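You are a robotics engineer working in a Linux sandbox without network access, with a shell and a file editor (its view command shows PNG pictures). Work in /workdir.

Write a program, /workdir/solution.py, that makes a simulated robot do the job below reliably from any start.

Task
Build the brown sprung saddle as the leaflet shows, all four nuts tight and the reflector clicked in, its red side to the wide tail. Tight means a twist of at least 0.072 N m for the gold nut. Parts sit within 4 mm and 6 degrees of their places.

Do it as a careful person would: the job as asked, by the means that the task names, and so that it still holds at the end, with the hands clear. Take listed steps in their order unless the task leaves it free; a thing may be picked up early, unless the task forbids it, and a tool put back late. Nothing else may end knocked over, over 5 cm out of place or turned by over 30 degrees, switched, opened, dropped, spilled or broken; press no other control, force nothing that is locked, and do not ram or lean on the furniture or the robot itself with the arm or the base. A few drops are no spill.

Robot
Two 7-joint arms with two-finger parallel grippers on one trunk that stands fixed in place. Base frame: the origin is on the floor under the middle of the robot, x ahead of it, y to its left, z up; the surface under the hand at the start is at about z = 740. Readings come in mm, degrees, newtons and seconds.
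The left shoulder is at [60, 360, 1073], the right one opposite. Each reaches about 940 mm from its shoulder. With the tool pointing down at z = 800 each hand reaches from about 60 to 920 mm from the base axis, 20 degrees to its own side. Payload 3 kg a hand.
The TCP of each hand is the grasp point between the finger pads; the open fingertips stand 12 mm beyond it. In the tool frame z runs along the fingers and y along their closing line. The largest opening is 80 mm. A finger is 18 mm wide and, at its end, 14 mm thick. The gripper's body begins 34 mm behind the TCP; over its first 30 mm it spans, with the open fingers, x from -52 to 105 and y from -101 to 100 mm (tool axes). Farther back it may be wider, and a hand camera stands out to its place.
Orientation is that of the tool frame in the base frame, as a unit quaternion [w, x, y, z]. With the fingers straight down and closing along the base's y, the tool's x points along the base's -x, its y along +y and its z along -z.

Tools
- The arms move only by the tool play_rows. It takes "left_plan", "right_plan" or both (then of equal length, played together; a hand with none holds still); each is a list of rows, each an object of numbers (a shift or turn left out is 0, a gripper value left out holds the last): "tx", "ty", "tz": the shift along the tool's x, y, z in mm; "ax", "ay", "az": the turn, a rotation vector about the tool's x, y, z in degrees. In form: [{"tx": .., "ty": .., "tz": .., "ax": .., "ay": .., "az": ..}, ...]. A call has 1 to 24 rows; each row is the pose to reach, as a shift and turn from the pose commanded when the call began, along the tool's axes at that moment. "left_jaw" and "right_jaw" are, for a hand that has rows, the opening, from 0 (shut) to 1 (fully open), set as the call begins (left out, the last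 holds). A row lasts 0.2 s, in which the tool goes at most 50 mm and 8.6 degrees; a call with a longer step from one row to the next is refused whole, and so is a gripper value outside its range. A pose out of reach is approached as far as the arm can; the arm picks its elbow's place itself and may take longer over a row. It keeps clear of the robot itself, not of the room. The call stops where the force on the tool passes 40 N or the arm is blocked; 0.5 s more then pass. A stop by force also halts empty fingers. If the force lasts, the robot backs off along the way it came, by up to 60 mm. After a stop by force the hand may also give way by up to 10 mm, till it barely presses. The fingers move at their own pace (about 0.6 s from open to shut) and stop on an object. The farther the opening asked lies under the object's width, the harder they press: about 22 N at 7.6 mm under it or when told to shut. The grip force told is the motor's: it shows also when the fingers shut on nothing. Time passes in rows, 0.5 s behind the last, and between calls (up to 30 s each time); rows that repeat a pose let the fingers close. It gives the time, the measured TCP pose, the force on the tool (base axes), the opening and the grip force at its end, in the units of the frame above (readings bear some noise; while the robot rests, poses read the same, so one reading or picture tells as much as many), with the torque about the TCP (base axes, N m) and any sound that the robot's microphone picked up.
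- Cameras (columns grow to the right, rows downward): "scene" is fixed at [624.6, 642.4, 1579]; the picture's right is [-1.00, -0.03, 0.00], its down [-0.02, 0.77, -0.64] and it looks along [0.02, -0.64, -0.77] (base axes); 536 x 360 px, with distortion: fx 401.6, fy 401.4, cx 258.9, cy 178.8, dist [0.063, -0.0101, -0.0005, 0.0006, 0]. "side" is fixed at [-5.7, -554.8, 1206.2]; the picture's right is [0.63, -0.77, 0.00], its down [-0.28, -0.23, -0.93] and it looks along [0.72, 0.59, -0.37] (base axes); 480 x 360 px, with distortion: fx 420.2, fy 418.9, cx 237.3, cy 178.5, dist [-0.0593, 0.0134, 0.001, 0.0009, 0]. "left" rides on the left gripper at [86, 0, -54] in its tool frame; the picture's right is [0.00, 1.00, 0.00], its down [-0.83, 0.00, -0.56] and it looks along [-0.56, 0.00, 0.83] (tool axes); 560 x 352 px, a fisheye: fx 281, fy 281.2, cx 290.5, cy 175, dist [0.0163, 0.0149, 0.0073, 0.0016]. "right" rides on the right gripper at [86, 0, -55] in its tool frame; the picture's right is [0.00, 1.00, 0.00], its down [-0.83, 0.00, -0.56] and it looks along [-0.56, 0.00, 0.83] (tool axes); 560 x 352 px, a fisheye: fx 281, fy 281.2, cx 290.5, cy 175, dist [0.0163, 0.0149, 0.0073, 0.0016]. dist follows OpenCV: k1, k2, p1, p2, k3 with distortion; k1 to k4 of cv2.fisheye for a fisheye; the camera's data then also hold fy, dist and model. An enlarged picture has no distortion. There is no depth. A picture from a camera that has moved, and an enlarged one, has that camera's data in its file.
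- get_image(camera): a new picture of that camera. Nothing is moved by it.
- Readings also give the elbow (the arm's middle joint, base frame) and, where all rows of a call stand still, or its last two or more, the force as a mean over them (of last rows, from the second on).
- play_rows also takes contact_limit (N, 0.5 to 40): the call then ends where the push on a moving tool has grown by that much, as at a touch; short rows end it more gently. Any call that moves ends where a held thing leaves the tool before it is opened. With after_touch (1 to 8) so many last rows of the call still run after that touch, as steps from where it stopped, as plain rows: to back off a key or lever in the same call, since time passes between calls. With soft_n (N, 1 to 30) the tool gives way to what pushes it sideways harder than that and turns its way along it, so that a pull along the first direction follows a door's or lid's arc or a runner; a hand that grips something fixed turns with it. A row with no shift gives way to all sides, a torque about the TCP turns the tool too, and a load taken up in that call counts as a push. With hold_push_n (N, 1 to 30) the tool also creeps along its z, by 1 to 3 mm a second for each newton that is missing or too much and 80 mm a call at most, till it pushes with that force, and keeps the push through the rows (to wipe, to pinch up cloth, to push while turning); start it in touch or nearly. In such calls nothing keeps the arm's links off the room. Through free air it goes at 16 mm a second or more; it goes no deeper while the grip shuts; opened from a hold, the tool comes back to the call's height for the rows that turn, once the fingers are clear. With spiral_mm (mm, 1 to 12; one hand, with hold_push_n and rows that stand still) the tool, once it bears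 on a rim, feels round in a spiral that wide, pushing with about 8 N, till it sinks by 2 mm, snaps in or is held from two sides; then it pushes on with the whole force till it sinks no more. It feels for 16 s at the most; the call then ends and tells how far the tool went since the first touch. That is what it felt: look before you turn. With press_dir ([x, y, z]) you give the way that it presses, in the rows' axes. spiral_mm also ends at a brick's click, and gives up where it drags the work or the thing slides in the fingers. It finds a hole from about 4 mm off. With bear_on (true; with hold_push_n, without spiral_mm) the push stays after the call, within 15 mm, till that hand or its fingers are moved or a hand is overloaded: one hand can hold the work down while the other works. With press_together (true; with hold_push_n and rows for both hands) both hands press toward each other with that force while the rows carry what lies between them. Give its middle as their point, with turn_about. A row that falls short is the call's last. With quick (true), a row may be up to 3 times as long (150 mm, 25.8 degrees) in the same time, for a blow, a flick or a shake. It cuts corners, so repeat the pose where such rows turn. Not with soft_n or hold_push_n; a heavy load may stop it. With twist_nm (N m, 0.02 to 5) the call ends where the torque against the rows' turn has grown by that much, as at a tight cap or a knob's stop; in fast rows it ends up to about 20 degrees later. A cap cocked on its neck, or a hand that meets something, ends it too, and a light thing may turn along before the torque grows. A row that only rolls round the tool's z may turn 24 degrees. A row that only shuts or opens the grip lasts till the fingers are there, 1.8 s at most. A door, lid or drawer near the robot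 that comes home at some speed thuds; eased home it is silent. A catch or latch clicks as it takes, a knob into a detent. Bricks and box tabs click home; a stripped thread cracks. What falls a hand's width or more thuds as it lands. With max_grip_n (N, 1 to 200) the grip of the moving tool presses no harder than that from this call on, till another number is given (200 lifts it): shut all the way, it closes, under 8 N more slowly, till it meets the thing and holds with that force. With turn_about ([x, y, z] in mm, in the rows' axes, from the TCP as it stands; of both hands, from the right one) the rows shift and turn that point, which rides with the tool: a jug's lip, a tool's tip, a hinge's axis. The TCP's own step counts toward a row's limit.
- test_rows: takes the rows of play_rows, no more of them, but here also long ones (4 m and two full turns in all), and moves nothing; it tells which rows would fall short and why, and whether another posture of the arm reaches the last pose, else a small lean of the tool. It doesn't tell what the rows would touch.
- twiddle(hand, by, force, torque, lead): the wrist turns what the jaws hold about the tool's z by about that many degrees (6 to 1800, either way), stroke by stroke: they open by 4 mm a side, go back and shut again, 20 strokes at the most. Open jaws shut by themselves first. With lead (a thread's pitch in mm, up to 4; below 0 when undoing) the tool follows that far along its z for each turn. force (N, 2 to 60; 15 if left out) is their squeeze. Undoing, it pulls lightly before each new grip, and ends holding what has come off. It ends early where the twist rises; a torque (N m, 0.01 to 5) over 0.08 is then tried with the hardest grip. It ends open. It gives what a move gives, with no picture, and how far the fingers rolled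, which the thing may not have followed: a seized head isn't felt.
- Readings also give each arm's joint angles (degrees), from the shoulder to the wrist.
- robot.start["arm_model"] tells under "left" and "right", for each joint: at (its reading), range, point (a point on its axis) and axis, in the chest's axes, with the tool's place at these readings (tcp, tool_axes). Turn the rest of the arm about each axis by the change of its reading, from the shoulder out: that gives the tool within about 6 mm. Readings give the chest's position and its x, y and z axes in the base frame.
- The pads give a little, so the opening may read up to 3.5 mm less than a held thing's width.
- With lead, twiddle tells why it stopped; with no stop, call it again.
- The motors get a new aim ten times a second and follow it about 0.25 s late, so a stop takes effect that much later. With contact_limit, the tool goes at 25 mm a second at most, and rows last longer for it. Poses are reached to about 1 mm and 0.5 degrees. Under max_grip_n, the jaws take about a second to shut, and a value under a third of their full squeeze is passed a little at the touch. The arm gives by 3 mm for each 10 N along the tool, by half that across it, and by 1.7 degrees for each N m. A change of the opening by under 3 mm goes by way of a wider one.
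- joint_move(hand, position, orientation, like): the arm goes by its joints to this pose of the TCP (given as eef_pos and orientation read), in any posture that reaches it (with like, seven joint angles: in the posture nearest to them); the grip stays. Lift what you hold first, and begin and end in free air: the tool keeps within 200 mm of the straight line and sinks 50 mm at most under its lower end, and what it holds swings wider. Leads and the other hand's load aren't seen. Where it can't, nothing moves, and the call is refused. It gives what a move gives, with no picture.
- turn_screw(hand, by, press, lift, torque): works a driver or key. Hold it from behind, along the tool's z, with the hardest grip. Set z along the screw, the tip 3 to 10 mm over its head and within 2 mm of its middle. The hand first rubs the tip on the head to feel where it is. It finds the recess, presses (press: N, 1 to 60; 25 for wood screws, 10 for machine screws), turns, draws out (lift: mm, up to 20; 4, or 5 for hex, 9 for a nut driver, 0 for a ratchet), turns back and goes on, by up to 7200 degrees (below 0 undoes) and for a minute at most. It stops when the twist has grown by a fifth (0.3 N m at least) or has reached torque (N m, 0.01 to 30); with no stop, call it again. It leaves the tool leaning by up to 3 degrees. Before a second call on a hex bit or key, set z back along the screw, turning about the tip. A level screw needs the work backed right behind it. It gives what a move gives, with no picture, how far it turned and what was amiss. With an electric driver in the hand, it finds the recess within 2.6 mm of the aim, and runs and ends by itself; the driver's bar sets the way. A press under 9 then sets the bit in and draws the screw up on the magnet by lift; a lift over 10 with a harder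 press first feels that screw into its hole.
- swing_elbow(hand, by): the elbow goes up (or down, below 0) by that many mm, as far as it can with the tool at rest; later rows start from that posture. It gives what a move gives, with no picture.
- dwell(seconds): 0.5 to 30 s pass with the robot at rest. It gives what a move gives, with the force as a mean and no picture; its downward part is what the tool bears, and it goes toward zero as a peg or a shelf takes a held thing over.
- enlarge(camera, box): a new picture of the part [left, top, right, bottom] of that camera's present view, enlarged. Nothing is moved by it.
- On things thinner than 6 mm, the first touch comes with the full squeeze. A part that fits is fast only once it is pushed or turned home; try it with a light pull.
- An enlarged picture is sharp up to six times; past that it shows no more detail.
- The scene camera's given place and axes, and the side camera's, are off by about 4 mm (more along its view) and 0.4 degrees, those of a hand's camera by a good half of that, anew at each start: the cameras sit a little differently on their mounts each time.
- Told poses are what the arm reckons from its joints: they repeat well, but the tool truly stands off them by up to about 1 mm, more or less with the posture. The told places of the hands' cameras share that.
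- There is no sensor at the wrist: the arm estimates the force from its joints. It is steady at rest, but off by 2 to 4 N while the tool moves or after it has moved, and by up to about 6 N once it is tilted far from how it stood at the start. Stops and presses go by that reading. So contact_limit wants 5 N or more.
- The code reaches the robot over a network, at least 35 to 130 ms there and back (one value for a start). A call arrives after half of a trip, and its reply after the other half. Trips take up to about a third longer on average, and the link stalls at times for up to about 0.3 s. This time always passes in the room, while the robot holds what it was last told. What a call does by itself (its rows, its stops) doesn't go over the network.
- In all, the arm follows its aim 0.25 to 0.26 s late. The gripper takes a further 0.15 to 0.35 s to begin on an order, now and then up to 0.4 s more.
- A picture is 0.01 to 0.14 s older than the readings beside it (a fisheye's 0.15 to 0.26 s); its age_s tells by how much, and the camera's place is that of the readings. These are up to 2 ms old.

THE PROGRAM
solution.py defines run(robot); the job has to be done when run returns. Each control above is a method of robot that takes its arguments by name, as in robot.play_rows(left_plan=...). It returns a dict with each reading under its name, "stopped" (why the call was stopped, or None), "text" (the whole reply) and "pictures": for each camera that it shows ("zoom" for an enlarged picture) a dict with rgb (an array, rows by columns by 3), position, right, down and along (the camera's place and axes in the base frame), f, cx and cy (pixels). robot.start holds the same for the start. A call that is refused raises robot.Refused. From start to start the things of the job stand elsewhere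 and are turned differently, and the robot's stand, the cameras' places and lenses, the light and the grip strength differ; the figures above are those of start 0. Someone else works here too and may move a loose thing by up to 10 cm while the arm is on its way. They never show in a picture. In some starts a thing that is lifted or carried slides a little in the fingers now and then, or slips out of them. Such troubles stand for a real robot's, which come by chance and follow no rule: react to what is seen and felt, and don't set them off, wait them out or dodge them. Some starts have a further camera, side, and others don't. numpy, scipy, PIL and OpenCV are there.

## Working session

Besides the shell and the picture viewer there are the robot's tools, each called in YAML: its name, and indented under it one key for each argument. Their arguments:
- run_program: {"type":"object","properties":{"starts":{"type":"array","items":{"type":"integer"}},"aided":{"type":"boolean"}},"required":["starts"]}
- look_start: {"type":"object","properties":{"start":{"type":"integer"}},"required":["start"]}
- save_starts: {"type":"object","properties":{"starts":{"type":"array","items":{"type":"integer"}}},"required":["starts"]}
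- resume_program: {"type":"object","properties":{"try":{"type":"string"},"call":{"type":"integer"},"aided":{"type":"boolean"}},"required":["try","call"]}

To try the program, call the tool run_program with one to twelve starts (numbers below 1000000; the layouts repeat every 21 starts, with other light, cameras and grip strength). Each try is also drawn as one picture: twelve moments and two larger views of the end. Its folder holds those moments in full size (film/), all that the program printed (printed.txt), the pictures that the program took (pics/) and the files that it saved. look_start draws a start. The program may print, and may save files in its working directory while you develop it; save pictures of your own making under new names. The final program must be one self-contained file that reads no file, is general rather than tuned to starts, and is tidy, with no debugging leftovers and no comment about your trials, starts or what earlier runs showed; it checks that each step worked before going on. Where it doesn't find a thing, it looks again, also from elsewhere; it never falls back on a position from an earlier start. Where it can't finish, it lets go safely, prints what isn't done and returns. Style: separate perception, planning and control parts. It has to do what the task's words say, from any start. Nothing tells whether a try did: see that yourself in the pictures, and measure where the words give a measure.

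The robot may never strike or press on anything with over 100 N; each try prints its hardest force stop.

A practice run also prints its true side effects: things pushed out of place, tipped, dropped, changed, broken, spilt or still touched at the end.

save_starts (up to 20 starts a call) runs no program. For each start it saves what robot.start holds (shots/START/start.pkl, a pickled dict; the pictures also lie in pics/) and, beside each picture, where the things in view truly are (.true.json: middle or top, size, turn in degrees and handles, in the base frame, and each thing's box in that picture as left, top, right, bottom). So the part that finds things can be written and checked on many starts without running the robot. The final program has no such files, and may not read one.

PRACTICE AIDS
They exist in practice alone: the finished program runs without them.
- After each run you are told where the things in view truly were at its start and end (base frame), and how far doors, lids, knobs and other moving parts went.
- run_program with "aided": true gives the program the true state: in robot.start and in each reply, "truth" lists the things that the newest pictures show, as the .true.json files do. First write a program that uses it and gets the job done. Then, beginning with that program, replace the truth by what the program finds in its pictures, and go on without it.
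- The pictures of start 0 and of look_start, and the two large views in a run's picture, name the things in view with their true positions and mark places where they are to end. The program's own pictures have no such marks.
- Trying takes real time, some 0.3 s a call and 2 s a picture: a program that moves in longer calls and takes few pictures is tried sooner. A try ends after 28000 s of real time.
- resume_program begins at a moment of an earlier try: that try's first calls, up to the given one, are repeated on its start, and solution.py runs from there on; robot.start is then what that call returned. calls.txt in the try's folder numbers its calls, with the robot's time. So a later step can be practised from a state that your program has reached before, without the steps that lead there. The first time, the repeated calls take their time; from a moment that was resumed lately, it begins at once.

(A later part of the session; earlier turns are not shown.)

```bash
cd /workdir; cat runs/022_start11/dev.txt | cut -c1-230 | sed -n '1,400p' | grep -v "screw\|jaws" | head -330
```

```text
[4 4s] #0 find_saddle/find_work 2s [736.   -9.9 830. ] [ 0.   0.  -4.5]
[4 4s] #1 find_leaflet/find_work 2s [989.5  71.7 737.3] [-0.1  0.1  6.3]
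[6 10s] #2 find_mount/calibrate 0s [-3.1 -1.   4.7] sup 0.83
[14 20s] #3 find_mount/calibrate 0s [0.1 0.5 2.5] sup 0.92
[23 28s] #4 fit_saddle/<genexpr> 3s moved [ 5.2 10.3 -0.3] 4.3 sup 0.60 n 1337 err [ 1.2  0.4 -0.3] yaw -0.2/0.0
[23 28s] #5 fit_saddle/<genexpr> 3s moved [ 5.2 10.3 -0.3] 4.3 sup 0.60 n 1337 err [ 1.2  0.4 -0.3] yaw -0.2/0.0
[23 28s] #6 spot_parts/_chart 45s 
        small cap [ 659.6 -320.1  759.3] tilt 11 sup 0.61 err [1.6 0.9 1.3] truetilt 0
        large cap [557.4 162.5 746.2] tilt 12 sup 0.64 err [ 0.4 -0.5  0.2] truetilt 0
        small cap [568.1  86.9 750.3] tilt 22 sup 0.55 err [ 0.1 -0.1  1.3] truetilt 20
        large cap [674.8 219.7 758.4] tilt 8 sup 0.59 err [-0.2 -0.3  0.4] truetilt 0
        rail frame [816.8 244.9 763.6] tilt 0 sup 0.73 err [-0.7 -0.1 -0.5] truetilt 0 dyaw -0
        slim spring [560.7 -33.7 761.5] tilt 2 sup 0.59 err [ 1.7  0.3 -1.5] truetilt 0
        slim spring [ 767.5 -297.9  774.3] tilt 1 sup 0.69 err [ 2.5  0.1 -0.7] truetilt 0
        wide spring [641.  349.8 774.9] tilt 5 sup 0.56 err [-1.  -1.2 -0.1] truetilt 0
        wide spring [608.3 280.4 775.3] tilt 2 sup 0.52 err [0.3 0.4 0.3] truetilt 0
        nut [ 752.1 -188.9  766.3] tilt 4 sup 0.55 err [ 2.1  1.1 -1.7] truetilt 0 dyaw 8
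        nut [ 800.  -188.9  768. ] tilt 176 sup 0.54 err [-2.   1.1  0. ] truetilt 0 dyaw -12
        nut [ 751.9 -244.8  765.2] tilt 3 sup 0.54 err [ 1.9  0.2 -2.8] truetilt 0 dyaw -8
        nut [ 805.6 -245.2  762.4] tilt 172 sup 0.55 err [ 3.6 -0.2 -5.6] truetilt 0 dyaw -5
        nut [895.2 451.3 743.8] tilt 156 sup 0.29 err [ 93.2 641.3 -24.2] truetilt 0 dyaw -7
        reflector [1004.   434.9  761.2] tilt 7 sup 0.29 err [132.  604.9 -10.8] truetilt 0 dyaw 110
        reflector [ 873.7 -170.   772.2] tilt 1 sup 0.79 err [ 1.7 -0.   0.2] truetilt 0 dyaw -2
        reflector [923.5 434.3 765.3] tilt 24 sup 0.43 err [ 51.5 604.3  -6.7] truetilt 0 dyaw 61
        reflector [966.7 442.4 748.1] tilt 24 sup 0.34 err [ 94.7 612.4 -23.9] truetilt 0 dyaw 87
        reflector [ 880.2 -201.5  753.5] tilt 102 sup 0.26 err [  8.2 -31.5 -18.5] truetilt 0 dyaw -158
[23 28s] ========= wide spring [-60.  55.  23.]
[23 28s] #7 plan_pick/likeliest 1s [641.  349.8 774.9] cost 1.9 left lean 5 turn 52 str 488 griplean 0 skew 0 spare False
[23 28s] #8 plan_pick/likeliest 1s [608.3 280.4 775.3] cost 1.9 left lean 2 turn -3 str 472 griplean 0 skew 0 spare False
[28 67s] #9 fit_part/refit 0s wide spring [642.3 350.6 773.9] tilt 4 sup 0.54 err [ 0.3 -0.4 -1.1] truetilt 0 moved [ 1.3  0.8 -0.9]
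[28 67s] #10 spot_parts/inspect 3s 
        slim spring [607.5 291.9 784.2] tilt 14 sup 0.60 err [ 48.5 325.9  21.2] truetilt 0
        wide spring [642.3 350.6 773.9] tilt 4 sup 0.54 err [ 0.3 -0.4 -1.1] truetilt 0
[28 67s] #11 polished/inspect 1s wide spring [641.5 350.4 773.9] tilt 1 sup 0.57 err [-0.5 -0.6 -1.1] truetilt 0 moved [-0.8 -0.2  0. ]
[28 67s] #12 plan_pick/choose 0s [641.5 350.4 773.9] cost 0.2 left lean 1 turn 4 str 501 griplean 0 skew 0 spare False
[30 74s] #13 fit_part/pick_up 0s wide spring [642.  350.6 773.8] tilt 0 sup 0.66 err [-0.  -0.4 -1.2] truetilt 0 moved [ 0.4  0.2 -0.2]
[32 77s]    ease True short [0.4 0.4 0.2] F [-1.6, -1.9, 0.0] w 55.1
[38 86s] #14 fit_held/line_up 2s moved [-0.7  0.   0.4] axis [-0.2 -0.1  0. ] wide spring [682.3  30.9 953.9] tilt 0 sup 0.60 err [ 1.3 -0.1 -2.1] truetilt 0
[38 86s] #15 fit_saddle/line_up 2s moved [-1.3 -0.5 -0. ] 0.2 sup 0.44 n 602 err [-0.1 -0.1 -0.3] yaw 0.0/0.0
[40 96s]    ease True short [0.4 0.1 1.1] F [-1.4, -0.9, 2.3] w 41.6
[44 100s] #16 fit_part/confirm 0s wide spring [679.9  54.6 850.4] tilt 1 sup 0.64 err [ 0.9 -0.4 -2.6] truetilt 0 moved [-0.4 -0.3 -2.3]
[44 100s] ========= wide spring [-60. -55.  23.]
[48 105s] #17 fit_part/refit 0s slim spring [559.1 -34.5 761.4] tilt 1 sup 0.64 err [ 0.1 -0.5 -1.6] truetilt 0 moved [-1.6 -0.8 -0. ]
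[48 105s] #18 spot_parts/inspect 2s 
        slim spring [559.1 -34.5 761.3] tilt 0 sup 0.65 err [ 0.1 -0.5 -1.7] truetilt 0
[48 105s] #19 polished/inspect 1s slim spring [559.  -34.5 761.4] tilt 0 sup 0.65 err [ 0.  -0.5 -1.6] truetilt 0 moved [-0.   0.   0.1]
[52 113s] #20 fit_part/refit 0s slim spring [607.2 286.  783.5] tilt 13 sup 0.38 err [ 48.2 320.   20.5] truetilt 0 moved [-0.3 -5.9 -0.7]
[52 113s] #21 spot_parts/inspect 4s 
        wide spring [607.9 279.6 775.6] tilt 0 sup 0.60 err [-0.1 -0.4  0.6] truetilt 0
[52 113s] #22 polished/inspect 1s wide spring [607.9 279.6 775.6] tilt 0 sup 0.60 err [-0.1 -0.4  0.6] truetilt 0 moved [0. 0. 0.]
[52 113s] #23 plan_pick/choose 0s [607.9 279.6 775.6] cost 0.1 left lean 0 turn 3 str 471 griplean 0 skew 0 spare False
[54 121s] #24 fit_part/pick_up 0s wide spring [608.3 279.6 775.4] tilt 0 sup 0.69 err [ 0.3 -0.4  0.4] truetilt 0 moved [ 0.4  0.1 -0.1]
[56 124s]    ease True short [0.7 0.5 0.2] F [-0.7, -1.8, -0.6] w 55.1
[62 133s] #25 fit_held/line_up 1s moved [-0.4  0.   0.3] axis [0.3 0.2 0. ] wide spring [680.5 -80.2 953.6] tilt 0 sup 0.59 err [ 1.5 -0.2  0.6] truetilt 0
[62 133s] #26 fit_saddle/line_up 2s moved [-0.  -0.2 -0.4] -0.0 sup 0.45 n 482 err [-0.1 -0.3 -0.7] yaw 0.0/0.0
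[64 142s]    ease True short [0.6 0.4 3.8] F [-1.9, 0.6, 5.4] w 42.4
[68 147s] #27 fit_part/confirm 0s wide spring [680.1 -55.  852.7] tilt 0 sup 0.58 err [ 1.1 -1.  -0.3] truetilt 0 moved [-0.4 -0.   0.4]
[68 147s] ========= slim spring [58. 33. 23.]
[68 147s] #28 plan_pick/likeliest 0s [ 767.5 -297.9  774.3] cost 6.0 right lean 20 turn -2 str 570 griplean 20 skew 0 spare False
[68 147s] #29 plan_pick/likeliest 0s [559.  -34.5 761.4] cost 6.4 left lean 30 turn -3 str 495 griplean 30 skew 0 spare False
[73 157s] #30 fit_part/refit 0s slim spring [ 766.2 -297.5  774.6] tilt 0 sup 0.68 err [ 1.2  0.5 -0.4] truetilt 0 moved [-1.3  0.4  0.3]
[73 157s] #31 spot_parts/inspect 5s 
        large cap [ 802.9 -229.8  766.5] tilt 143 sup 0.27 err [ 245.9 -392.8   20.5] truetilt 0
        slim spring [ 766.3 -297.5  774.8] tilt 0 sup 0.68 err [ 1.3  0.5 -0.2] truetilt 0
        nut [ 751.3 -244.6  768.2] tilt 1 sup 0.70 err [1.3 0.4 0.2] truetilt 0 dyaw 0
[73 157s] #32 polished/inspect 2s slim spring [ 766.3 -297.5  774.7] tilt 0 sup 0.68 err [ 1.3  0.5 -0.3] truetilt 0 moved [ 0.   0.  -0.2]
[73 157s] #33 plan_pick/choose 0s [ 766.3 -297.5  774.7] cost 4.5 right lean 20 turn -1 str 568 griplean 20 skew 0 spare False
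[75 166s] #34 fit_part/pick_up 0s slim spring [ 766.7 -297.6  774.7] tilt 0 sup 0.68 err [ 1.7  0.4 -0.3] truetilt 0 moved [ 0.4 -0.1  0. ]
[77 170s]    ease True short [ 0.1 -0.1  0.1] F [-0.2, -0.2, 1.0] w 46.0
[83 180s] #35 fit_held/line_up 2s moved [ 0.3  0.  -0.2] axis [ 0.1  0.4 -0. ] slim spring [778.8  47.4 933.9] tilt 1 sup 0.68 err [ 1.8  0.4 -0.1] truetilt 0
[83 180s] #36 fit_saddle/line_up 3s moved [1.  1.4 0.8] -0.1 sup 0.59 n 294 err [0.9 1.1 0. ] yaw -0.1/0.0
[85 190s]    ease True short [ 0.7 -0.   2.1] F [-0.4, 1.3, 2.2] w 33.8
[89 195s] #37 fit_part/confirm 0s slim spring [799.4  33.9 853. ] tilt 0 sup 0.71 err [1.4 0.9 0. ] truetilt 0 moved [-0.3 -0.  -0. ]
[89 195s] ========= slim spring [ 58. -33.  23.]
[89 195s] #38 plan_pick/likeliest 0s [559.  -34.5 761.4] cost 6.1 right lean 30 turn 37 str 446 griplean 30 skew 0 spare False
[93 201s] #39 fit_part/refit 0s slim spring [560.4 -33.2 762.2] tilt 0 sup 0.62 err [ 1.4  0.8 -0.8] truetilt 0 moved [1.4 1.3 0.8]
[93 201s] #40 spot_parts/inspect 2s 
        slim spring [560.4 -33.2 762.2] tilt 0 sup 0.62 err [ 1.4  0.8 -0.8] truetilt 0
[93 201s] #41 polished/inspect 2s slim spring [560.6 -32.9 761.6] tilt 0 sup 0.64 err [ 1.6  1.1 -1.4] truetilt 0 moved [ 0.3  0.3 -0.6]
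[93 201s] #42 plan_pick/choose 0s [560.6 -32.9 761.6] cost 6.2 right lean 30 turn 17 str 450 griplean 30 skew 0 spare False
[95 207s] #43 fit_part/pick_up 0s slim spring [560.8 -33.7 761.9] tilt 0 sup 0.69 err [ 1.8  0.3 -1.1] truetilt 0 moved [ 0.1 -0.7  0.2]
[97 211s]    ease True short [ 0.   0.1 -0. ] F [-0.4, 1.3, 2.5] w 45.8
[103 220s] #44 fit_held/line_up 2s moved [ 0.5  0.1 -0.8] axis [ 0.1 -0.3 -0.1] slim spring [813.6 -52.  934.6] tilt 0 sup 0.64 err [ 1.6 -0.  -1.4] truetilt 0
[103 220s] #45 fit_saddle/line_up 3s moved [ 0.3 -0.1  0.2] -0.2 sup 0.54 n 315 err [1.2 1.  0.3] yaw -0.3/0.0
[105 229s]    ease True short [ 0.5 -0.3  1.4] F [-0.7, 1.4, 3.5] w 33.8
[109 234s] #46 fit_part/confirm 0s slim spring [799.4 -32.3 852.5] tilt 0 sup 0.69 err [ 1.4  0.7 -0.5] truetilt 0 moved [-0.2  0.3 -0.8]
[109 234s] ========= large cap [-60.  55.  47.]
[109 234s] #47 plan_pick/likeliest 1s [557.4 162.5 746.2] cost 6.6 right lean 9 turn -10 str 664 griplean 7 skew 0 spare False
[109 234s] #48 plan_pick/likeliest 1s [674.8 219.7 758.4] cost 2.2 left lean 8 turn 0 str 525 griplean 0 skew 0 spare False
[109 234s] #49 plan_pick/likeliest 0s [ 802.9 -229.8  766.5] NONE
[114 246s] #50 fit_part/refit 0s large cap [675.  219.9 757.5] tilt 0 sup 0.66 err [ 0.  -0.1 -0.5] truetilt 0 moved [ 0.3  0.1 -0.8]
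[114 246s] #51 spot_parts/inspect 5s 
        large cap [675.  219.9 757.5] tilt 0 sup 0.67 err [ 0.  -0.1 -0.5] truetilt 0
[114 246s] #52 polished/inspect 3s large cap [675.  219.9 757.5] tilt 0 sup 0.67 err [ 0.  -0.1 -0.5] truetilt 0 moved [0. 0. 0.]
[114 246s] #53 plan_pick/choose 1s [675.  219.9 757.5] cost 0.8 left lean 0 turn -70 str 552 griplean 0 skew 0 spare False
[116 260s] #54 fit_part/pick_up 0s large cap [675.  219.3 757.5] tilt 0 sup 0.04 err [ 11.  -83.7  -0.5] truetilt 0 moved [-0.  -0.6  0. ]
[116 260s] PRINT large cap: it is not to be seen where it was
[116 260s] #55 plan_pick/likeliest 1s [557.4 162.5 746.2] cost 6.6 left lean 9 turn -10 str 448 griplean 7 skew 0 spare False
[116 260s] #56 plan_pick/likeliest 0s [ 802.9 -229.8  766.5] NONE
[116 260s] #57 plan_pick/likeliest 1s [675.  219.9 757.5] cost 0.3 left lean 0 turn -100 str 552 griplean 0 skew 0 spare False
[120 266s] #58 fit_part/refit 0s large cap [556.7 162.8 745.7] tilt 1 sup 0.65 err [-0.3 -0.2 -0.3] truetilt 0 moved [-0.7  0.3 -0.5]
[120 266s] #59 spot_parts/inspect 2s 
        large cap [556.7 162.9 745.7] tilt 1 sup 0.65 err [-0.3 -0.1 -0.3] truetilt 0
        small cap [568.1  86.7 748.3] tilt 21 sup 0.68 err [ 0.1 -0.3 -0.7] truetilt 20
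[120 266s] #60 polished/inspect 2s large cap [556.7 162.9 745.7] tilt 1 sup 0.65 err [-0.3 -0.1 -0.3] truetilt 0 moved [0. 0. 0.]
[120 266s] #61 plan_pick/choose 1s [556.7 162.9 745.7] cost 0.6 left lean 1 turn -10 str 460 griplean 0 skew 0 spare False
[122 274s] #62 fit_part/pick_up 0s large cap [556.9 162.8 745.5] tilt 0 sup 0.70 err [-0.1 -0.2 -0.5] truetilt 0 moved [ 0.3 -0.1 -0.2]
[124 277s]    ease True short [ 0.2 -0.2  0.6] F [-2.0, -1.5, -0.1] w 55.1
[130 286s] #63 fit_held/line_up 2s moved [-0.9 -0.   0.5] axis [ 0.6 -0.   0. ] large cap [678.6  31.6 917.5] tilt 1 sup 0.67 err [ 0.6 -0.4 -0.5] truetilt 1
[130 286s] #64 fit_saddle/line_up 2s moved [-1.2 -1.5 -0.5] 0.2 sup 0.48 n 167 err [ 0.  -0.5 -0.3] yaw -0.1/0.0
[132 294s]    ease True short [ 0.2 -0.1  2.7] F [-3.2, -1.1, 4.2] w 41.9
[136 298s] #65 fit_part/confirm 0s large cap [680.   54.2 875.4] tilt 0 sup 0.69 err [ 1.  -0.8 -1.6] truetilt 0 moved [-0.4 -0.3 -1.3]
[136 298s] ========= large cap [-60. -55.  47.]
[136 298s] #66 plan_pick/likeliest 0s [ 802.9 -229.8  766.5] NONE
[136 298s] #67 plan_pick/likeliest 1s [675.  219.9 757.5] cost 0.8 left lean 0 turn -100 str 552 griplean 0 skew 0 spare False
[140 305s] #68 fit_part/refit 0s large cap [675.5 218.2 758.9] tilt 5 sup 0.05 err [ 11.5 -84.8   0.9] truetilt 0 moved [ 0.5 -1.7  1.4]
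[140 305s] #69 spot_parts/inspect 7s 
        large cap [664.2 302.7 757.2] tilt 2 sup 0.49 err [ 0.2 -0.3 -0.8] truetilt 0
        small cap [568.8  86.  747.6] tilt 20 sup 0.61 err [ 0.8 -1.  -1.4] truetilt 20
        rail frame [818.2 244.1 763.6] tilt 1 sup 0.62 err [ 0.7 -0.8 -0.5] truetilt 0 dyaw -1
[140 305s] #70 polished/inspect 2s large cap [664.2 302.7 757.1] tilt 2 sup 0.50 err [ 0.2 -0.3 -0.9] truetilt 0 moved [ 0.  0. -0.]
[140 305s] #71 plan_pick/choose 1s [664.2 302.7 757.1] cost 0.1 left lean 2 turn -19 str 521 griplean 0 skew 0 spare False
[142 317s] #72 fit_part/pick_up 0s large cap [664.  302.3 757.1] tilt 1 sup 0.68 err [-0.  -0.7 -0.9] truetilt 0 moved [-0.2 -0.4 -0. ]
[144 320s]    ease True short [ 0.5  0.4 -0.4] F [-1.8, -1.4, -0.8] w 54.9
[150 329s] #73 fit_held/line_up 1s moved [ 0.1  0.  -0.9] axis [-0.5  2.1  0. ] large cap [671.3 -78.9 918.2] tilt 2 sup 0.69 err [ 0.3 -0.9 -0.8] truetilt 2
[150 329s] #74 fit_saddle/line_up 1s moved [0.1 0.1 0.2] 0.3 sup 0.67 n 108 err [ 0.1 -0.3 -0.1] yaw 0.1/0.0
[152 335s]    ease True short [0.7 0.2 3.9] F [-2.8, -0.5, 4.6] w 41.6
[156 340s] #75 fit_part/confirm 0s large cap [680.4 -55.1 876. ] tilt 1 sup 0.65 err [ 0.4 -1.1 -1. ] truetilt 0 moved [-0.5  0.3 -0.9]
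[156 340s] ========= small cap [58. 33. 47.]
[156 340s] #76 plan_pick/likeliest 1s [ 659.6 -320.1  759.3] cost 6.4 right lean 3 turn 109 str 523 griplean 14 skew 0 spare False
[156 340s] #77 plan_pick/likeliest 1s [568.8  86.  747.6] cost 4.2 left lean 27 turn 0 str 442 griplean 7 skew 0 spare False
[160 347s] #78 fit_part/refit 0s small cap [568.2  86.6 748.5] tilt 21 sup 0.72 err [ 0.2 -0.4 -0.5] truetilt 20 moved [-0.6  0.6  0.8]
[160 347s] #79 spot_parts/inspect 1s 
        small cap [568.1  86.6 748.5] tilt 21 sup 0.72 err [ 0.1 -0.4 -0.5] truetilt 20
[160 347s] #80 polished/inspect 2s small cap [568.1  86.6 748.5] tilt 21 sup 0.72 err [ 0.1 -0.4 -0.5] truetilt 20 moved [-0. -0. -0.]
[160 347s] #81 plan_pick/choose 1s [568.1  86.6 748.5] cost 4.0 left lean 28 turn 1 str 438 griplean 7 skew 0 spare False
[162 352s] #82 fit_part/pick_up 0s small cap [568.   86.5 748.4] tilt 21 sup 0.68 err [-0.  -0.5 -0.6] truetilt 20 moved [-0.1 -0.1 -0. ]
[164 355s]    ease True short [0.2 0.2 0.1] F [-1.7, -2.4, -1.2] w 45.8
[170 365s] #83 fit_held/line_up 2s moved [-1.3  0.1  0.3] axis [-0.9  0.4  0.1] small cap [794.7   8.4 917. ] tilt 1 sup 0.64 err [ 0.7 -0.6 -1. ] truetilt 2
[170 365s] #84 fit_saddle/line_up 2s moved [-0.3 -0.   0.3] 0.0 sup 0.76 n 72 err [-0.2 -0.4  0.2] yaw 0.2/0.0
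[172 372s]    ease True short [ 0.4 -0.4  2.2] F [-1.3, -1.2, 3.3] w 33.3
[176 376s] #85 fit_part/confirm 0s small cap [797.7  32.1 876.5] tilt 1 sup 0.60 err [-0.3 -0.9 -0.5] truetilt 0 moved [-0.5 -0.3 -0.7]
[176 376s] ========= small cap [ 58. -33.  47.]
[176 376s] #86 plan_pick/likeliest 1s [ 659.6 -320.1  759.3] cost 4.4 right lean 18 turn -61 str 506 griplean 7 skew 0 spare False
[181 386s] #87 fit_part/refit 0s small cap [ 659.5 -320.5  757.8] tilt 1 sup 0.67 err [ 1.5  0.5 -0.2] truetilt 0 moved [-0.1 -0.4 -1.5]
[181 386s] #88 spot_parts/inspect 3s 
        small cap [ 659.5 -320.5  757.8] tilt 1 sup 0.67 err [ 1.5  0.5 -0.2] truetilt 0
[181 386s] #89 polished/inspect 2s small cap [ 659.5 -320.5  757.8] tilt 1 sup 0.67 err [ 1.5  0.5 -0.2] truetilt 0 moved [0. 0. 0.]
[181 386s] #90 plan_pick/choose 1s [ 659.5 -320.5  757.8] cost 2.0 right lean 8 turn -1 str 496 griplean 7 skew 0 spare False
[183 393s] #91 fit_part/pick_up 0s small cap [ 658.9 -320.6  757.7] tilt 1 sup 0.76 err [ 0.9  0.4 -0.3] truetilt 0 moved [-0.6 -0.1 -0. ]
[185 396s]    ease True short [ 0.4 -0.4 -0.5] F [-1.1, 1.5, 2.3] w 46.0
[191 405s] #92 fit_held/line_up 2s moved [-0.3 -0.  -0.4] axis [-0.1  1.   0. ] small cap [793.2  -8.6 917.4] tilt 1 sup 0.71 err [ 1.2  0.4 -0.6] truetilt 1
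[191 405s] #93 fit_saddle/line_up 2s moved [ 1.5  0.6 -0.4] 0.2 sup 0.82 n 72 err [ 1.3  0.2 -0.2] yaw 0.3/0.0
[193 412s]    ease True short [ 1.1 -0.1  3.2] F [-2.9, 1.0, 7.9] w 33.3
[197 417s] #94 fit_part/confirm 0s small cap [799.7 -33.2 876.1] tilt 0 sup 0.67 err [ 1.7 -0.2 -0.9] truetilt 0 moved [-0.8 -0.5 -0.7]
[197 417s] ========= rail frame [-1.  0. 56.]
[197 417s] #95 plan_pick/likeliest 0s [818.2 244.1 763.6] cost 1.7 left lean 1 turn -1 str 683 griplean 0 skew 0 spare False
[202 427s] #96 fit_part/refit 0s rail frame [816.6 244.7 763.7] tilt 0 sup 0.59 err [-0.9 -0.2 -0.3] truetilt 0 dyaw -0 moved [-1.6  0.7  0.1]
[202 427s] #97 spot_parts/inspect 2s 
        reflector [784.3  95.6 765.7] tilt 90 sup 0.27 err [-87.7 265.6  -6.3] truetilt 0 dyaw 30
        rail frame [816.6 244.7 763.7] tilt 0 sup 0.59 err [-0.9 -0.2 -0.3] truetilt 0 dyaw -0
[202 427s] #98 polished/inspect 0s rail frame [816.6 244.7 763.7] tilt 0 sup 0.59 err [-0.9 -0.2 -0.3] truetilt 0 dyaw -0 moved [0. 0. 0.]
[202 427s] #99 plan_pick/choose 0s [816.6 244.7 763.7] cost 0.0 left lean 0 turn -0 str 684 griplean 0 skew 0 spare False
[204 431s] #100 fit_part/pick_up 0s rail frame [816.7 244.6 764. ] tilt 1 sup 0.51 err [-0.9 -0.3 -0.1] truetilt 0 dyaw -0 moved [ 0.1 -0.1  0.3]
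[206 434s]    ease True short [ 0.3 -0.   0.4] F [-1.4, -1.1, 0.6] w 61.1
[212 443s] #101 fit_held/line_up 3s moved [ 0.2  0.  -0.4] axis [-0.1 -0.6  0. ] rail frame [739.6 -24.5 956.9] tilt 1 sup 0.61 err [-1.  -0.5  0.9] truetilt 0 dyaw 0
[212 443s] #102 fit_saddle/line_up 4s moved [-1.4 -0.6  0.3] -0.3 sup 0.73 n 360 err [-0.2 -0.4  0.1] yaw 0.0/0.0
[214 454s]    ease True short [0.9 0.1 2.8] F [-0.5, -0.2, 2.3] w 48.1
[218 459s] #103 fit_part/confirm 0s rail frame [739.7  -0.1 886.4] tilt 1 sup 0.48 err [-0.9  0.   0.4] truetilt 0 dyaw -0 moved [-0.   0.2  0.3]
[218 459s] ========= nut [-60.  55.  63.]
[218 459s] #104 plan_pick/likeliest 0s [ 752.1 -188.9  766.3] cost 5.7 right lean 4 turn 68 str 632 griplean 0 skew 0 spare False
[218 459s] #105 plan_pick/likeliest 0s [ 800.  -188.9  768. ] NONE
[218 459s] #106 plan_pick/likeliest 0s [895.2 451.3 743.8] NONE
[218 459s] #107 plan_pick/likeliest 0s [ 751.3 -244.6  768.2] cost 2.7 right lean 1 turn 17 str 622 griplean 0 skew 0 spare False
[223 470s] #108 fit_part/refit 0s nut [ 751.9 -244.4  767. ] tilt 1 sup 0.66 err [ 1.9  0.6 -1. ] truetilt 0 dyaw 0 moved [ 0.5  0.3 -1.3]
[223 470s] #109 spot_parts/inspect 2s 
        nut [ 804.1 -244.5  767.1] tilt 1 sup 0.72 err [ 2.1  0.5 -0.9] truetilt 0 dyaw 0
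        nut [ 751.9 -244.3  767. ] tilt 0 sup 0.67 err [ 1.9  0.7 -1. ] truetilt 0 dyaw 0
        nut [ 804.2 -189.4  767.4] tilt 0 sup 0.74 err [ 2.2  0.6 -0.6] truetilt 0 dyaw -0
[223 470s] #110 polished/inspect 1s nut [ 751.9 -244.3  767. ] tilt 0 sup 0.67 err [ 1.9  0.7 -1. ] truetilt 0 dyaw 0 moved [0. 0. 0.]
[223 470s] #111 plan_pick/choose 0s [ 751.9 -244.3  767. ] cost 1.2 right lean 0 turn 17 str 620 griplean 0 skew 0 spare False
[225 475s] #112 fit_part/pick_up 0s nut [ 751.9 -244.2  767.1] tilt 0 sup 0.66 err [ 1.9  0.8 -0.9] truetilt 0 dyaw -0 moved [0.  0.1 0.1]
[227 478s]    ease True short [ 0.3 -0.4 -0.8] F [-1.5, 0.3, -0.3] w 25.2
[233 487s] #113 fit_held/line_up 1s moved [ 1.5 -0.  -0.9] axis [-0.  -0.2  0. ] nut [654.   52.2 921.4] tilt 0 sup 0.77 err [1.  0.2 0.4] truetilt 0 dyaw 0
[233 487s] #114 fit_saddle/line_up 1s moved [0.9 1.  0.1] -0.2 sup 0.84 n 52 err [0.7 0.6 0.2] yaw -0.2/0.0
[235 493s]     reply ["stopped in row 6 (right hand): the force on the tool changed by as much as was asked; the commanded pose now lies on the row's line, as far along as t"]  {'contact_limit': 8}
[235 493s]    ease False short [-0.2 -0.7  4.9] F [0.4, 1.3, 0.6] w 12.5
[239 500s] #115 plan_strokes/tighten 0s nut z 70.18 sweep 180 cost 1.9 right lean 0 turn 150 str 661
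[244 508s] #116 fit_placed/tighten 0s nut [680.2  56.9 899.8] tilt 0 sup 0.68 err [ 0.2  0.9 -0.2] truetilt 0 dyaw 0 moved [-0.7  1.1 -0.6]
[246 512s]    ease True short [ 0.7 -0.1 -1.1] F [-0.6, 1.8, 0.9] w 23.7
[259 539s] #117 plan_strokes/tighten 0s nut z 67.68 sweep 180 cost 1.9 right lean 0 turn 150 str 661
[264 548s] #118 fit_placed/tighten 0s nut [680.   57.3 897.5] tilt 0 sup 0.71 err [-0.   0.3 -0.5] truetilt 0 dyaw -0 moved [-0.2  0.4 -0.4]
[266 551s]    ease True short [ 0.2 -0.2 -0.2] F [-0.1, 1.2, 0.7] w 24.4
[279 579s] #119 plan_strokes/tighten 0s nut z 65.18 sweep 120 cost 3.7 right lean 0 turn 150 str 661
[284 587s] #120 fit_placed/tighten 0s nut [679.5  57.8 895.1] tilt 0 sup 0.72 err [0.5 0.8 0.1] truetilt 0 dyaw -0 moved [-0.5  0.5 -0.3]
[286 591s]    ease True short [-0.3 -0.2  0.4] F [-0.6, 0.8, 0.6] w 24.2
[303 626s]     reply ['stopped in row 5 (right hand): the torque grew by the amount asked; the commanded pose is now the measured one']  {'twist_nm': 0.2}
[305 630s] #121 plan_strokes/tighten 0s nut z 63.06 sweep 120 cost 3.6 right lean 0 turn 197 str 660
[309 634s] #122 fit_placed/tighten 0s nut [679.   58.1 893.5] tilt 0 sup 0.74 err [1.  0.1 0.5] truetilt 0 dyaw -1 moved [-0.5  0.3  0.2]
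[311 638s]    ease True short [ 0.7 -0.3 -0.4] F [-0.8, 0.6, -0.2] w 24.2
[313 641s]     reply ['stopped in row 6 (right hand): the torque grew by the amount asked; the commanded pose is now the measured one']  {'twist_nm': 0.2}
[315 645s] #123 plan_strokes/tighten 0s nut z 62.99 sweep 60 cost 4.0 right lean 0 turn 178 str 660
[319 648s] #124 fit_placed/tighten 0s nut [678.8  58.  893.2] tilt 0 sup 0.70 err [0.8 0.  0.2] truetilt 0 dyaw -1 moved [-0.1 -0.1 -0. ]
[321 652s]    ease True short [-0.1 -0.2 -0.6] F [-2.0, 1.1, 1.3] w 23.9
[323 654s]     reply ['stopped in row 3 (right hand): the torque grew by the amount asked; the commanded pose is now the measured one']  {'twist_nm': 0.2}
[325 657s] ========= nut [-60. -55.  63.]
[325 657s] #125 plan_pick/likeliest 0s [ 752.1 -188.9  766.3] cost 4.3 right lean 4 turn 128 str 632 griplean 0 skew 0 spare False
[325 657s] #126 plan_pick/likeliest 0s [895.2 451.3 743.8] NONE
[325 657s] #127 plan_pick/likeliest 0s [ 804.1 -244.5  767.1] cost 1.6 right lean 1 turn 171 str 673 griplean 0 skew 0 spare False
[325 657s] #128 plan_pick/likeliest 0s [ 804.2 -189.4  767.4] cost 1.5 right lean 0 turn 154 str 682 griplean 0 skew 0 spare False
[329 663s] #129 fit_part/refit 0s nut [ 802.6 -189.4  768.9] tilt 0 sup 0.71 err [0.6 0.6 0.9] truetilt 0 dyaw 0 moved [-1.5  0.   1.5]
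[329 663s] #130 spot_parts/inspect 3s 
        nut [ 802.6 -189.3  768.9] tilt 1 sup 0.71 err [0.6 0.7 0.9] truetilt 0 dyaw 0
        nut [ 750.7 -189.1  768.9] tilt 1 sup 0.78 err [0.7 0.9 0.9] truetilt 0 dyaw 0
[329 663s] #131 polished/inspect 1s nut [ 802.6 -189.3  768.9] tilt 1 sup 0.71 err [0.6 0.7 0.9] truetilt 0 dyaw 0 moved [0. 0. 0.]
[329 663s] #132 plan_pick/choose 0s [ 802.6 -189.3  768.9] cost 1.4 right lean 1 turn 154 str 681 griplean 0 skew 0 spare False
[331 669s] #133 fit_part/pick_up 0s nut [ 803.4 -189.6  768.9] tilt 1 sup 0.71 err [1.4 0.4 0.9] truetilt 0 dyaw 0 moved [ 0.7 -0.2 -0. ]
[333 672s]    ease True short [ 0.1 -0.6 -0.7] F [-1.0, 1.2, 1.0] w 25.2
[339 680s] #134 fit_held/line_up 1s moved [ 0.4 -0.  -0.4] axis [-0.1 -0.1  0. ] nut [679.8 -27.1 920.9] tilt 0 sup 0.83 err [ 1.8 -0.1  0.9] truetilt 1 dyaw -0
[339 680s] #135 fit_saddle/line_up 1s moved [-1.1 -1.5 -0.4] -1.7 sup 0.82 n 105 err [ 0.5  0.3 -0.1] yaw -1.9/-1.0
[341 684s]     reply ["stopped in row 6 (right hand): the force on the tool changed by as much as was asked; the commanded pose now lies on the row's line, as far along as t"]  {'contact_limit': 8}
[341 684s]    ease False short [ 0.  -0.7  5.9] F [-0.8, 0.4, 1.1] w 12.2
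[345 692s] #136 plan_strokes/tighten 0s nut z 70.18 sweep 180 cost 1.7 right lean 0 turn 180 str 602
[349 698s] #137 fit_placed/tighten 0s nut [675.7 -51.9 900.5] tilt 0 sup 0.64 err [0.7 0.1 0.5] truetilt 0 dyaw -0 moved [ 0.  -0.2  0.5]
[351 702s]    ease True short [-0.3 -0.2  0.2] F [-0.4, 1.5, 0.5] w 23.7
[364 729s] #138 plan_strokes/tighten 0s nut z 67.68 sweep 180 cost 1.9 right lean 0 turn 180 str 602
[369 738s] #139 fit_placed/tighten 0s nut [675.5 -51.9 897.7] tilt 0 sup 0.67 err [ 0.5  0.1 -0.3] truetilt 0 dyaw -0 moved [-0.2 -0.1  0.2]
[371 742s]    ease True short [-0.3 -0.4  0.2] F [-1.5, 1.0, 1.2] w 24.4
[384 771s] #140 plan_strokes/tighten 0s nut z 65.18 sweep 60 cost 4.2 right lean 0 turn 60 str 601
[388 776s] #141 fit_placed/tighten 0s nut [675.5 -52.3 895.4] tilt 0 sup 0.71 err [ 0.5 -0.3  0.4] truetilt 0 dyaw -1 moved [ 0.  -0.4  0.3]
[390 780s]    ease True short [ 0.1 -0.4 -0.2] F [-1.0, -0.6, 1.7] w 23.9
[409 808s] #142 plan_strokes/tighten 0s nut z 63.93 sweep 60 cost 4.2 right lean 0 turn 59 str 601
[413 813s] #143 fit_placed/tighten 0s nut [675.7 -51.9 893.9] tilt 0 sup 0.67 err [ 0.7  1.1 -0.1] truetilt 0 dyaw 0 moved [0.1 0.4 0.1]
[415 817s]    ease True short [ 0.2 -0.3 -0.6] F [-0.7, -0.3, 1.7] w 24.2
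[429 840s]     reply ['stopped in row 4 (right hand): the torque grew by the amount asked; the commanded pose is now the measured one']  {'twist_nm': 0.2}
[431 843s] #144 plan_strokes/tighten 0s nut z 63.03 sweep 120 cost 3.4 right lean 0 turn 100 str 602
[435 848s] #145 fit_placed/tighten 0s nut [675.3 -51.8 892.7] tilt 0 sup 0.69 err [ 1.3  1.2 -0.3] truetilt 0 dyaw -0 moved [-0.4  0.  -0.2]
[437 852s]    ease True short [ 0.1 -0.3 -0.2] F [-2.4, 0.5, 1.4] w 24.2
[439 857s]     reply ['stopped in row 9 (right hand): the torque grew by the amount asked; the commanded pose is now the measured one']  {'twist_nm': 0.2}
[441 860s] #146 plan_strokes/tighten 0s nut z 62.93 sweep 60 cost 4.0 right lean 0 turn 69 str 601
[445 863s] #147 fit_placed/tighten 0s nut [675.5 -52.  892.8] tilt 0 sup 0.66 err [ 1.5  1.  -0.2] truetilt 0 dyaw 0 moved [ 0.2 -0.1  0. ]
[447 867s]    ease True short [0.  0.3 0. ] F [-0.5, 0.8, 1.1] w 23.7
[449 869s]     reply ['stopped in row 3 (right hand): the torque grew by the amount asked; the commanded pose is now the measured one']  {'twist_nm': 0.2}
[451 872s] ========= nut [58. 33. 63.]
[451 872s] #148 plan_pick/likeliest 0s [895.2 451.3 743.8] NONE
[451 872s] #149 plan_pick/likeliest 1s [ 804.1 -244.5  767.1] cost 12.1 right lean 14 turn 111 str 685 griplean 14 skew 0 spare False
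[451 872s] #150 plan_pick/likeliest 1s [ 750.7 -189.1  768.9] cost 11.1 right lean 14 turn 60 str 601 griplean 14 skew 0 spare False
[455 879s] #151 fit_part/refit 0s nut [ 751.1 -188.8  768.1] tilt 0 sup 0.58 err [1.1 1.2 0.1] truetilt 0 dyaw 1 moved [ 0.4  0.3 -0.8]
[455 879s] #152 spot_parts/inspect 2s 
        nut [ 751.1 -188.8  768. ] tilt 1 sup 0.59 err [1.1 1.2 0. ] truetilt 0 dyaw 1
[455 879s] #153 polished/inspect 1s nut [ 751.1 -188.8  768. ] tilt 1 sup 0.59 err [1.1 1.2 0. ] truetilt 0 dyaw 1 moved [-0. -0. -0.]
[455 879s] #154 plan_pick/choose 1s [ 751.1 -188.8  768. ] cost 10.9 right lean 13 turn 61 str 602 griplean 14 skew 0 spare False
[457 884s] #155 fit_part/pick_up 0s nut [ 751.1 -189.2  768.1] tilt 1 sup 0.68 err [1.1 0.8 0.1] truetilt 0 dyaw 1 moved [-0.1 -0.4  0.1]
[459 887s]    ease True short [ 0.5 -0.6 -0.2] F [-1.3, 1.8, 0.7] w 25.2
[465 896s] #156 fit_held/line_up 1s moved [ 1.4  0.  -1.1] axis [ 0.2 -3.4 -0. ] nut [760.8  21.7 921.1] tilt 3 sup 0.81 err [-0.2 -1.3  1.1] truetilt 4 dyaw 0
[465 896s] #157 fit_saddle/line_up 2s moved [ 0.3 -0.2  0.1] -0.0 sup 0.84 n 49 err [1.6 0.8 0. ] yaw -2.0/-2.0
[467 902s]     reply ["stopped in row 6 (right hand): the force on the tool changed by as much as was asked; the commanded pose now lies on the row's line, as far along as t"]  {'contact_limit': 8}
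[467 902s]    ease False short [ 0.5 -0.   6.3] F [-1.6, 0.3, 1.5] w 12.2
[469 906s]     reply ['right hand out of reach, approached as far as the arm can: row 10 (row 10: the arm is stretched; short by 1.0 mm and 4.0 degrees)'] None {}
[471 909s] #158 plan_strokes/tighten 0s nut z 70.33 sweep 60 cost 9.1 right lean 21 turn 42 str 678
[475 914s] #159 fit_placed/tighten 0s nut [796.7  31.7 900.5] tilt 0 sup 0.63 err [0.7 0.7 0.5] truetilt 0 dyaw 0 moved [0.  0.  0.2]
[477 919s]    ease True short [ 0.3 -0.1 -0.6] F [-0.5, -0.1, 1.5] w 24.4
[480 923s] #160 plan_strokes/tighten 0s nut z 70.33 sweep 60 cost 10.1 left lean 14 turn -139 str 699
[485 935s] #161 fit_placed/tighten 0s nut [795.4  31.3 899.8] tilt 0 sup 0.54 err [-0.6 -0.7 -0.2] truetilt 0 dyaw -1 moved [-1.4 -0.5 -0.5]
[487 938s]    ease True short [ 0.1 -0.3  0.3] F [-3.7, -0.4, 0.1] w 23.7
[506 974s] #162 plan_strokes/tighten 0s nut z 69.08 sweep 60 cost 8.1 left lean 14 turn -136 str 701
[510 979s] #163 fit_placed/tighten 0s nut [796.3  31.2 898.4] tilt 0 sup 0.59 err [-0.7 -0.8 -0.6] truetilt 0 dyaw -0 moved [ 0.9 -0.1 -0.7]
[512 983s]    ease True short [ 0.5  0.1 -0.3] F [-2.1, -1.6, -0.2] w 23.9
[531 1023s] #164 plan_strokes/tighten 0s nut z 67.83 sweep 60 cost 8.1 left lean 14 turn -136 str 701
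[535 1028s] #165 fit_placed/tighten 0s nut [803.2  30.1 896.8] tilt 1 sup 0.58 err [-0.8 -0.9 -1.2] truetilt 0 dyaw -0 moved [ 6.9 -1.1 -1. ]
[537 1032s]    ease True short [ 0.4 -0.2 -0.2] F [-2.5, -3.4, -2.5] w 23.9
[540 1036s] #166 plan_strokes/tighten 0s nut z 67.83 sweep 60 cost 14.1 left lean 14 turn -136 str 708
[544 1040s] #167 fit_placed/tighten 0s nut [803.2  30.3 897.6] tilt 0 sup 0.40 err [-0.8 -0.7 -0.4] truetilt 0 dyaw -0 moved [-0.   0.2 -0.3]
[546 1044s]    ease True short [ 0.7 -0.9 -0.4] F [-2.0, -0.8, -1.9] w 23.9
```

View /workdir/runs/022_start11/film.png

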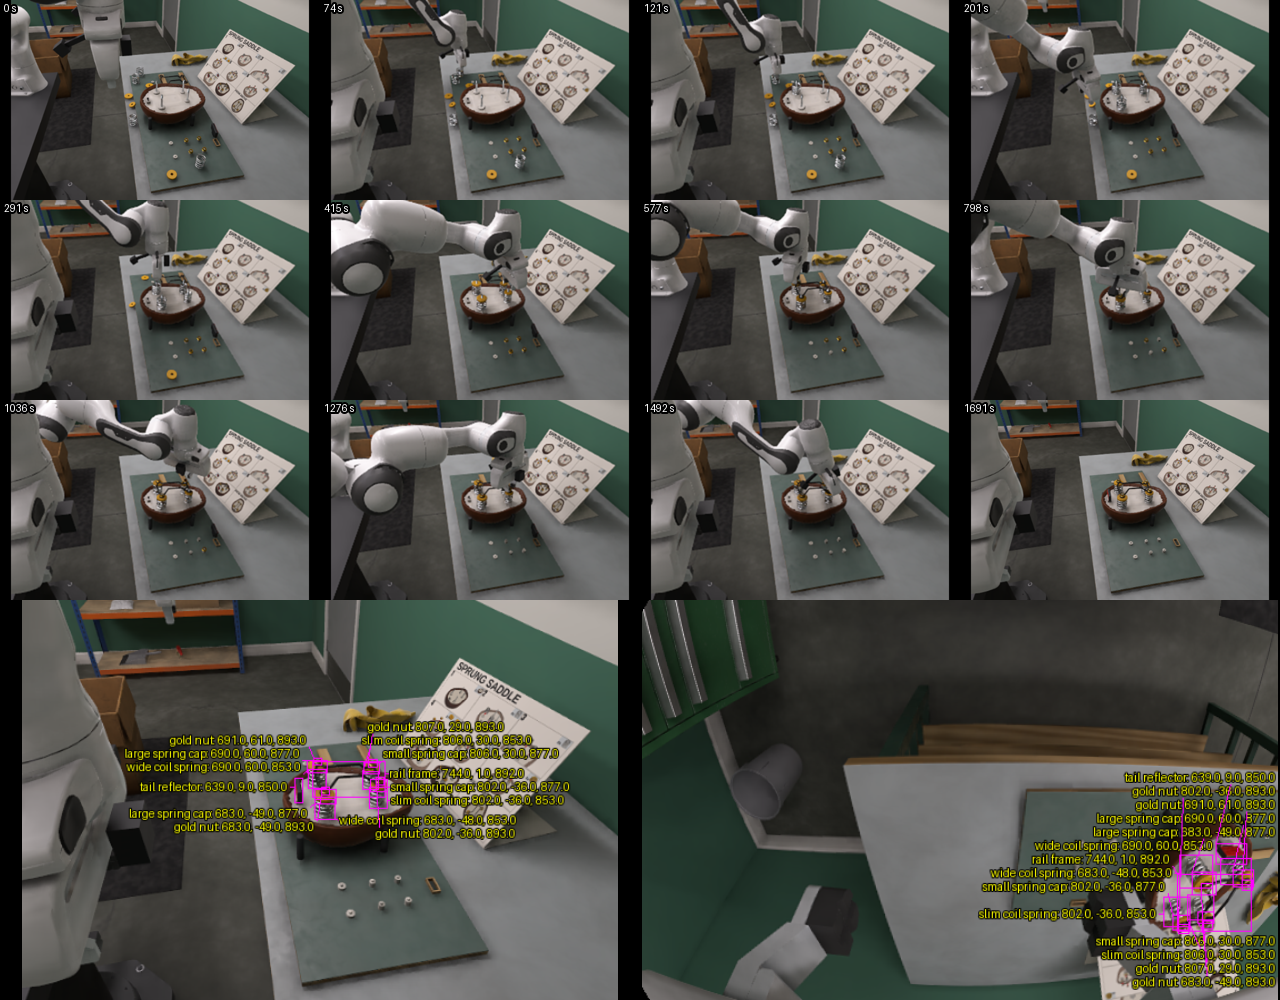

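```bash
cd /workdir; awk -F'[][ ]' '$2>=476' runs/022_start11/dev.txt | grep -v "^ " | grep  "plan_strokes\|PRINT\|=====\|fit_placed\|reflector\|snap" | cut -c1-170 | tail -62; awk -F'[][ ]' '$2>=476 && $2<=481 || $2>=536 && $2<=540' runs/022_start11/dev.txt | cut -c1-200
```

```text
[480 923s] #160 plan_strokes/tighten 0s nut z 70.33 sweep 60 cost 10.1 left lean 14 turn -139 str 699
[485 935s] #161 fit_placed/tighten 0s nut [795.4  31.3 899.8] tilt 0 sup 0.54 err [-0.6 -0.7 -0.2] truetilt 0 dyaw -1 moved [-1.4 -0.5 -0.5]
[506 974s] #162 plan_strokes/tighten 0s nut z 69.08 sweep 60 cost 8.1 left lean 14 turn -136 str 701
[510 979s] #163 fit_placed/tighten 0s nut [796.3  31.2 898.4] tilt 0 sup 0.59 err [-0.7 -0.8 -0.6] truetilt 0 dyaw -0 moved [ 0.9 -0.1 -0.7]
[531 1023s] #164 plan_strokes/tighten 0s nut z 67.83 sweep 60 cost 8.1 left lean 14 turn -136 str 701
[535 1028s] #165 fit_placed/tighten 0s nut [803.2  30.1 896.8] tilt 1 sup 0.58 err [-0.8 -0.9 -1.2] truetilt 0 dyaw -0 moved [ 6.9 -1.1 -1. ]
[540 1036s] #166 plan_strokes/tighten 0s nut z 67.83 sweep 60 cost 14.1 left lean 14 turn -136 str 708
[544 1040s] #167 fit_placed/tighten 0s nut [803.2  30.3 897.6] tilt 0 sup 0.40 err [-0.8 -0.7 -0.4] truetilt 0 dyaw -0 moved [-0.   0.2 -0.3]
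[565 1082s] #168 plan_strokes/tighten 0s nut z 66.58 sweep 60 cost 15.3 left lean 21 turn -131 str 706
[569 1087s] #169 fit_placed/tighten 0s nut [805.8  30.2 897.1] tilt 0 sup 0.63 err [-0.2 -0.8  0.1] truetilt 0 dyaw -0 moved [ 2.6 -0.1  0.5]
[590 1126s] #170 plan_strokes/tighten 0s nut z 65.33 sweep 60 cost 16.6 right lean 21 turn 49 str 688
[596 1139s] #171 fit_placed/tighten 0s nut [807.6  31.3 895.2] tilt 0 sup 0.67 err [1.6 1.3 0.2] truetilt 0 dyaw -0 moved [ 1.8  1.  -0.2]
[617 1181s] #172 plan_strokes/tighten 0s nut z 64.08 sweep 60 cost 14.7 right lean 21 turn 49 str 690
[621 1186s] #173 fit_placed/tighten 0s nut [807.5  31.  893.9] tilt 0 sup 0.58 err [ 1.5  1.  -0.1] truetilt 0 dyaw -0 moved [-0.1 -0.3 -0.2]
[642 1229s] #174 plan_strokes/tighten 0s nut z 62.87 sweep 60 cost 15.1 right lean 21 turn 59 str 696
[646 1234s] #175 fit_placed/tighten 0s nut [807.5  30.3 893.3] tilt 0 sup 0.70 err [0.5 0.3 0.3] truetilt 0 dyaw -0 moved [-0.  -0.6  0.5]
[652 1244s] ========= nut [ 58. -33.  63.]
[672 1278s] #185 plan_strokes/tighten 0s nut z 70.31 sweep 60 cost 10.6 left lean 21 turn 4 str 694
[677 1288s] #186 fit_placed/tighten 0s nut [801.3 -36.7 900.3] tilt 0 sup 0.65 err [-0.7 -0.7  0.3] truetilt 0 dyaw 0 moved [-1.6 -1.4  0.4]
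[698 1330s] #187 plan_strokes/tighten 0s nut z 69.06 sweep 60 cost 8.7 left lean 21 turn 4 str 694
[702 1335s] #188 fit_placed/tighten 0s nut [801.7 -36.5 899.1] tilt 0 sup 0.68 err [-0.3 -0.5  0.1] truetilt 0 dyaw 0 moved [0.4 0.2 0.5]
[723 1377s] #189 plan_strokes/tighten 0s nut z 67.81 sweep 60 cost 8.7 left lean 21 turn 4 str 694
[727 1382s] #190 fit_placed/tighten 0s nut [802.  -36.5 897.8] tilt 0 sup 0.62 err [-0.  -0.5 -0.2] truetilt 0 dyaw 1 moved [0.2 0.  0.4]
[748 1424s] #191 plan_strokes/tighten 0s nut z 66.56 sweep 60 cost 8.7 left lean 21 turn 4 str 693
[752 1428s] #192 fit_placed/tighten 0s nut [801.9 -36.6 896.7] tilt 0 sup 0.62 err [-0.1 -0.6  0.7] truetilt 0 dyaw -0 moved [-0.  -0.1  0.6]
[773 1471s] #193 plan_strokes/tighten 0s nut z 65.31 sweep 60 cost 9.9 left lean 21 turn 4 str 694
[777 1476s] #194 fit_placed/tighten 0s nut [801.6 -36.8 894.8] tilt 0 sup 0.56 err [-0.4 -0.8 -0.2] truetilt 0 dyaw -0 moved [-0.3 -0.2 -0.1]
[798 1516s] #195 plan_strokes/tighten 0s nut z 64.06 sweep 60 cost 9.9 left lean 21 turn 4 str 693
[802 1522s] #196 fit_placed/tighten 0s nut [801.5 -36.8 894.2] tilt 0 sup 0.65 err [-0.5 -0.8  0.2] truetilt 0 dyaw -0 moved [-0.2  0.   0.5]
[820 1559s] #197 plan_strokes/tighten 0s nut z 63.02 sweep 60 cost 9.9 left lean 21 turn 4 str 693
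[824 1564s] #198 fit_placed/tighten 0s nut [801.3 -37.1 893.3] tilt 0 sup 0.66 err [-0.7 -1.1  0.3] truetilt 0 dyaw -0 moved [-0.1 -0.3  0.7]
[830 1575s] #199 plan_strokes/tighten 0s nut z 62.91 sweep 30 cost 17.6 left lean 21 turn -27 str 683
[834 1579s] #200 fit_placed/tighten 0s nut [801.4 -37.  893.1] tilt 0 sup 0.67 err [-0.6 -1.   0.1] truetilt 0 dyaw -1 moved [0.1 0.1 0.6]
[840 1588s] ========= reflector [-108.    0.   20.]
[845 1605s] #207 fit_part/refit 0s reflector [ 872.8 -170.3  771.6] tilt 1 sup 0.70 err [ 0.8 -0.3 -0.4] truetilt 0 dyaw -1 moved [-0.9 -0.3 -0.6]
[845 1605s] #209 polished/inspect 1s reflector [ 872.8 -170.3  771.6] tilt 1 sup 0.70 err [ 0.8 -0.3 -0.4] truetilt 0 dyaw -1 moved [-0.  0.  0.]
[845 1605s] #210 polished/inspect 1s reflector [ 893.4 -182.2  753.5] tilt 7 sup 0.37 err [ 21.4 -12.2 -18.5] truetilt 0 dyaw -4 moved [0. 0. 0.]
[848 1625s] #212 fit_part/pick_up 0s reflector [ 872.2 -169.3  771.9] tilt 1 sup 0.61 err [ 0.2  0.7 -0.1] truetilt 0 dyaw -1 moved [-0.6  1.   0.2]
[862 1652s] #219 fit_part/refit 0s reflector [ 640.9 -297.5  772.1] tilt 1 sup 0.49 err [0.9 0.5 0.1] truetilt 0 dyaw -0 moved [-1.9  1.4  0.8]
[862 1652s] #221 polished/inspect 1s reflector [ 640.8 -297.6  772.3] tilt 1 sup 0.55 err [0.8 0.4 0.3] truetilt 0 dyaw -0 moved [0. 0. 0.]
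[864 1657s] #223 fit_part/pick_up 0s reflector [ 640.5 -297.5  772.1] tilt 1 sup 0.60 err [0.5 0.5 0.1] truetilt 0 dyaw -0 moved [-0.2  0.1 -0.1]
[872 1669s] #224 fit_held/line_up 2s moved [-0.3  0.1 -0.1] axis [-0.1  1.1  0. ] reflector [638.2  27.4 873.8] tilt 1 sup 0.69 err [ 1.2 -0.6 -0.2] truetilt 1 dyaw -0
[876 1676s] #226 fit_held/line_up 2s moved [-0.1  0.   0.1] axis [ 0.1  0.2 -0. ] reflector [638.5 -15.6 873.8] tilt 0 sup 0.68 err [ 1.5  0.4 -0.2] truetilt 2 dyaw -1
[878 1684s]     reply ['heard: snap', "stopped in row 7 (right hand): the force on the tool changed by as much as was asked; the commanded pose now lies on the row's line
[881 1691s] PRINT The saddle is built.
[477 919s]    ease True short [ 0.3 -0.1 -0.6] F [-0.5, -0.1, 1.5] w 24.4
[478 920s]    jaws 15.1 grip 25.3 F [-2.7, 0.7, 1.8] off [ 0.1  0.  -0.7]
[480 923s] #160 plan_strokes/tighten 0s nut z 70.33 sweep 60 cost 10.1 left lean 14 turn -139 str 699
[537 1032s]    ease True short [ 0.4 -0.2 -0.2] F [-2.5, -3.4, -2.5] w 23.9
[538 1033s]    jaws 15.1 grip 25.3 F [-2.8, -3.1, -2.7] off [ 0.2 -0.3 -0.2]
[540 1036s] #166 plan_strokes/tighten 0s nut z 67.83 sweep 60 cost 14.1 left lean 14 turn -136 str 708
```

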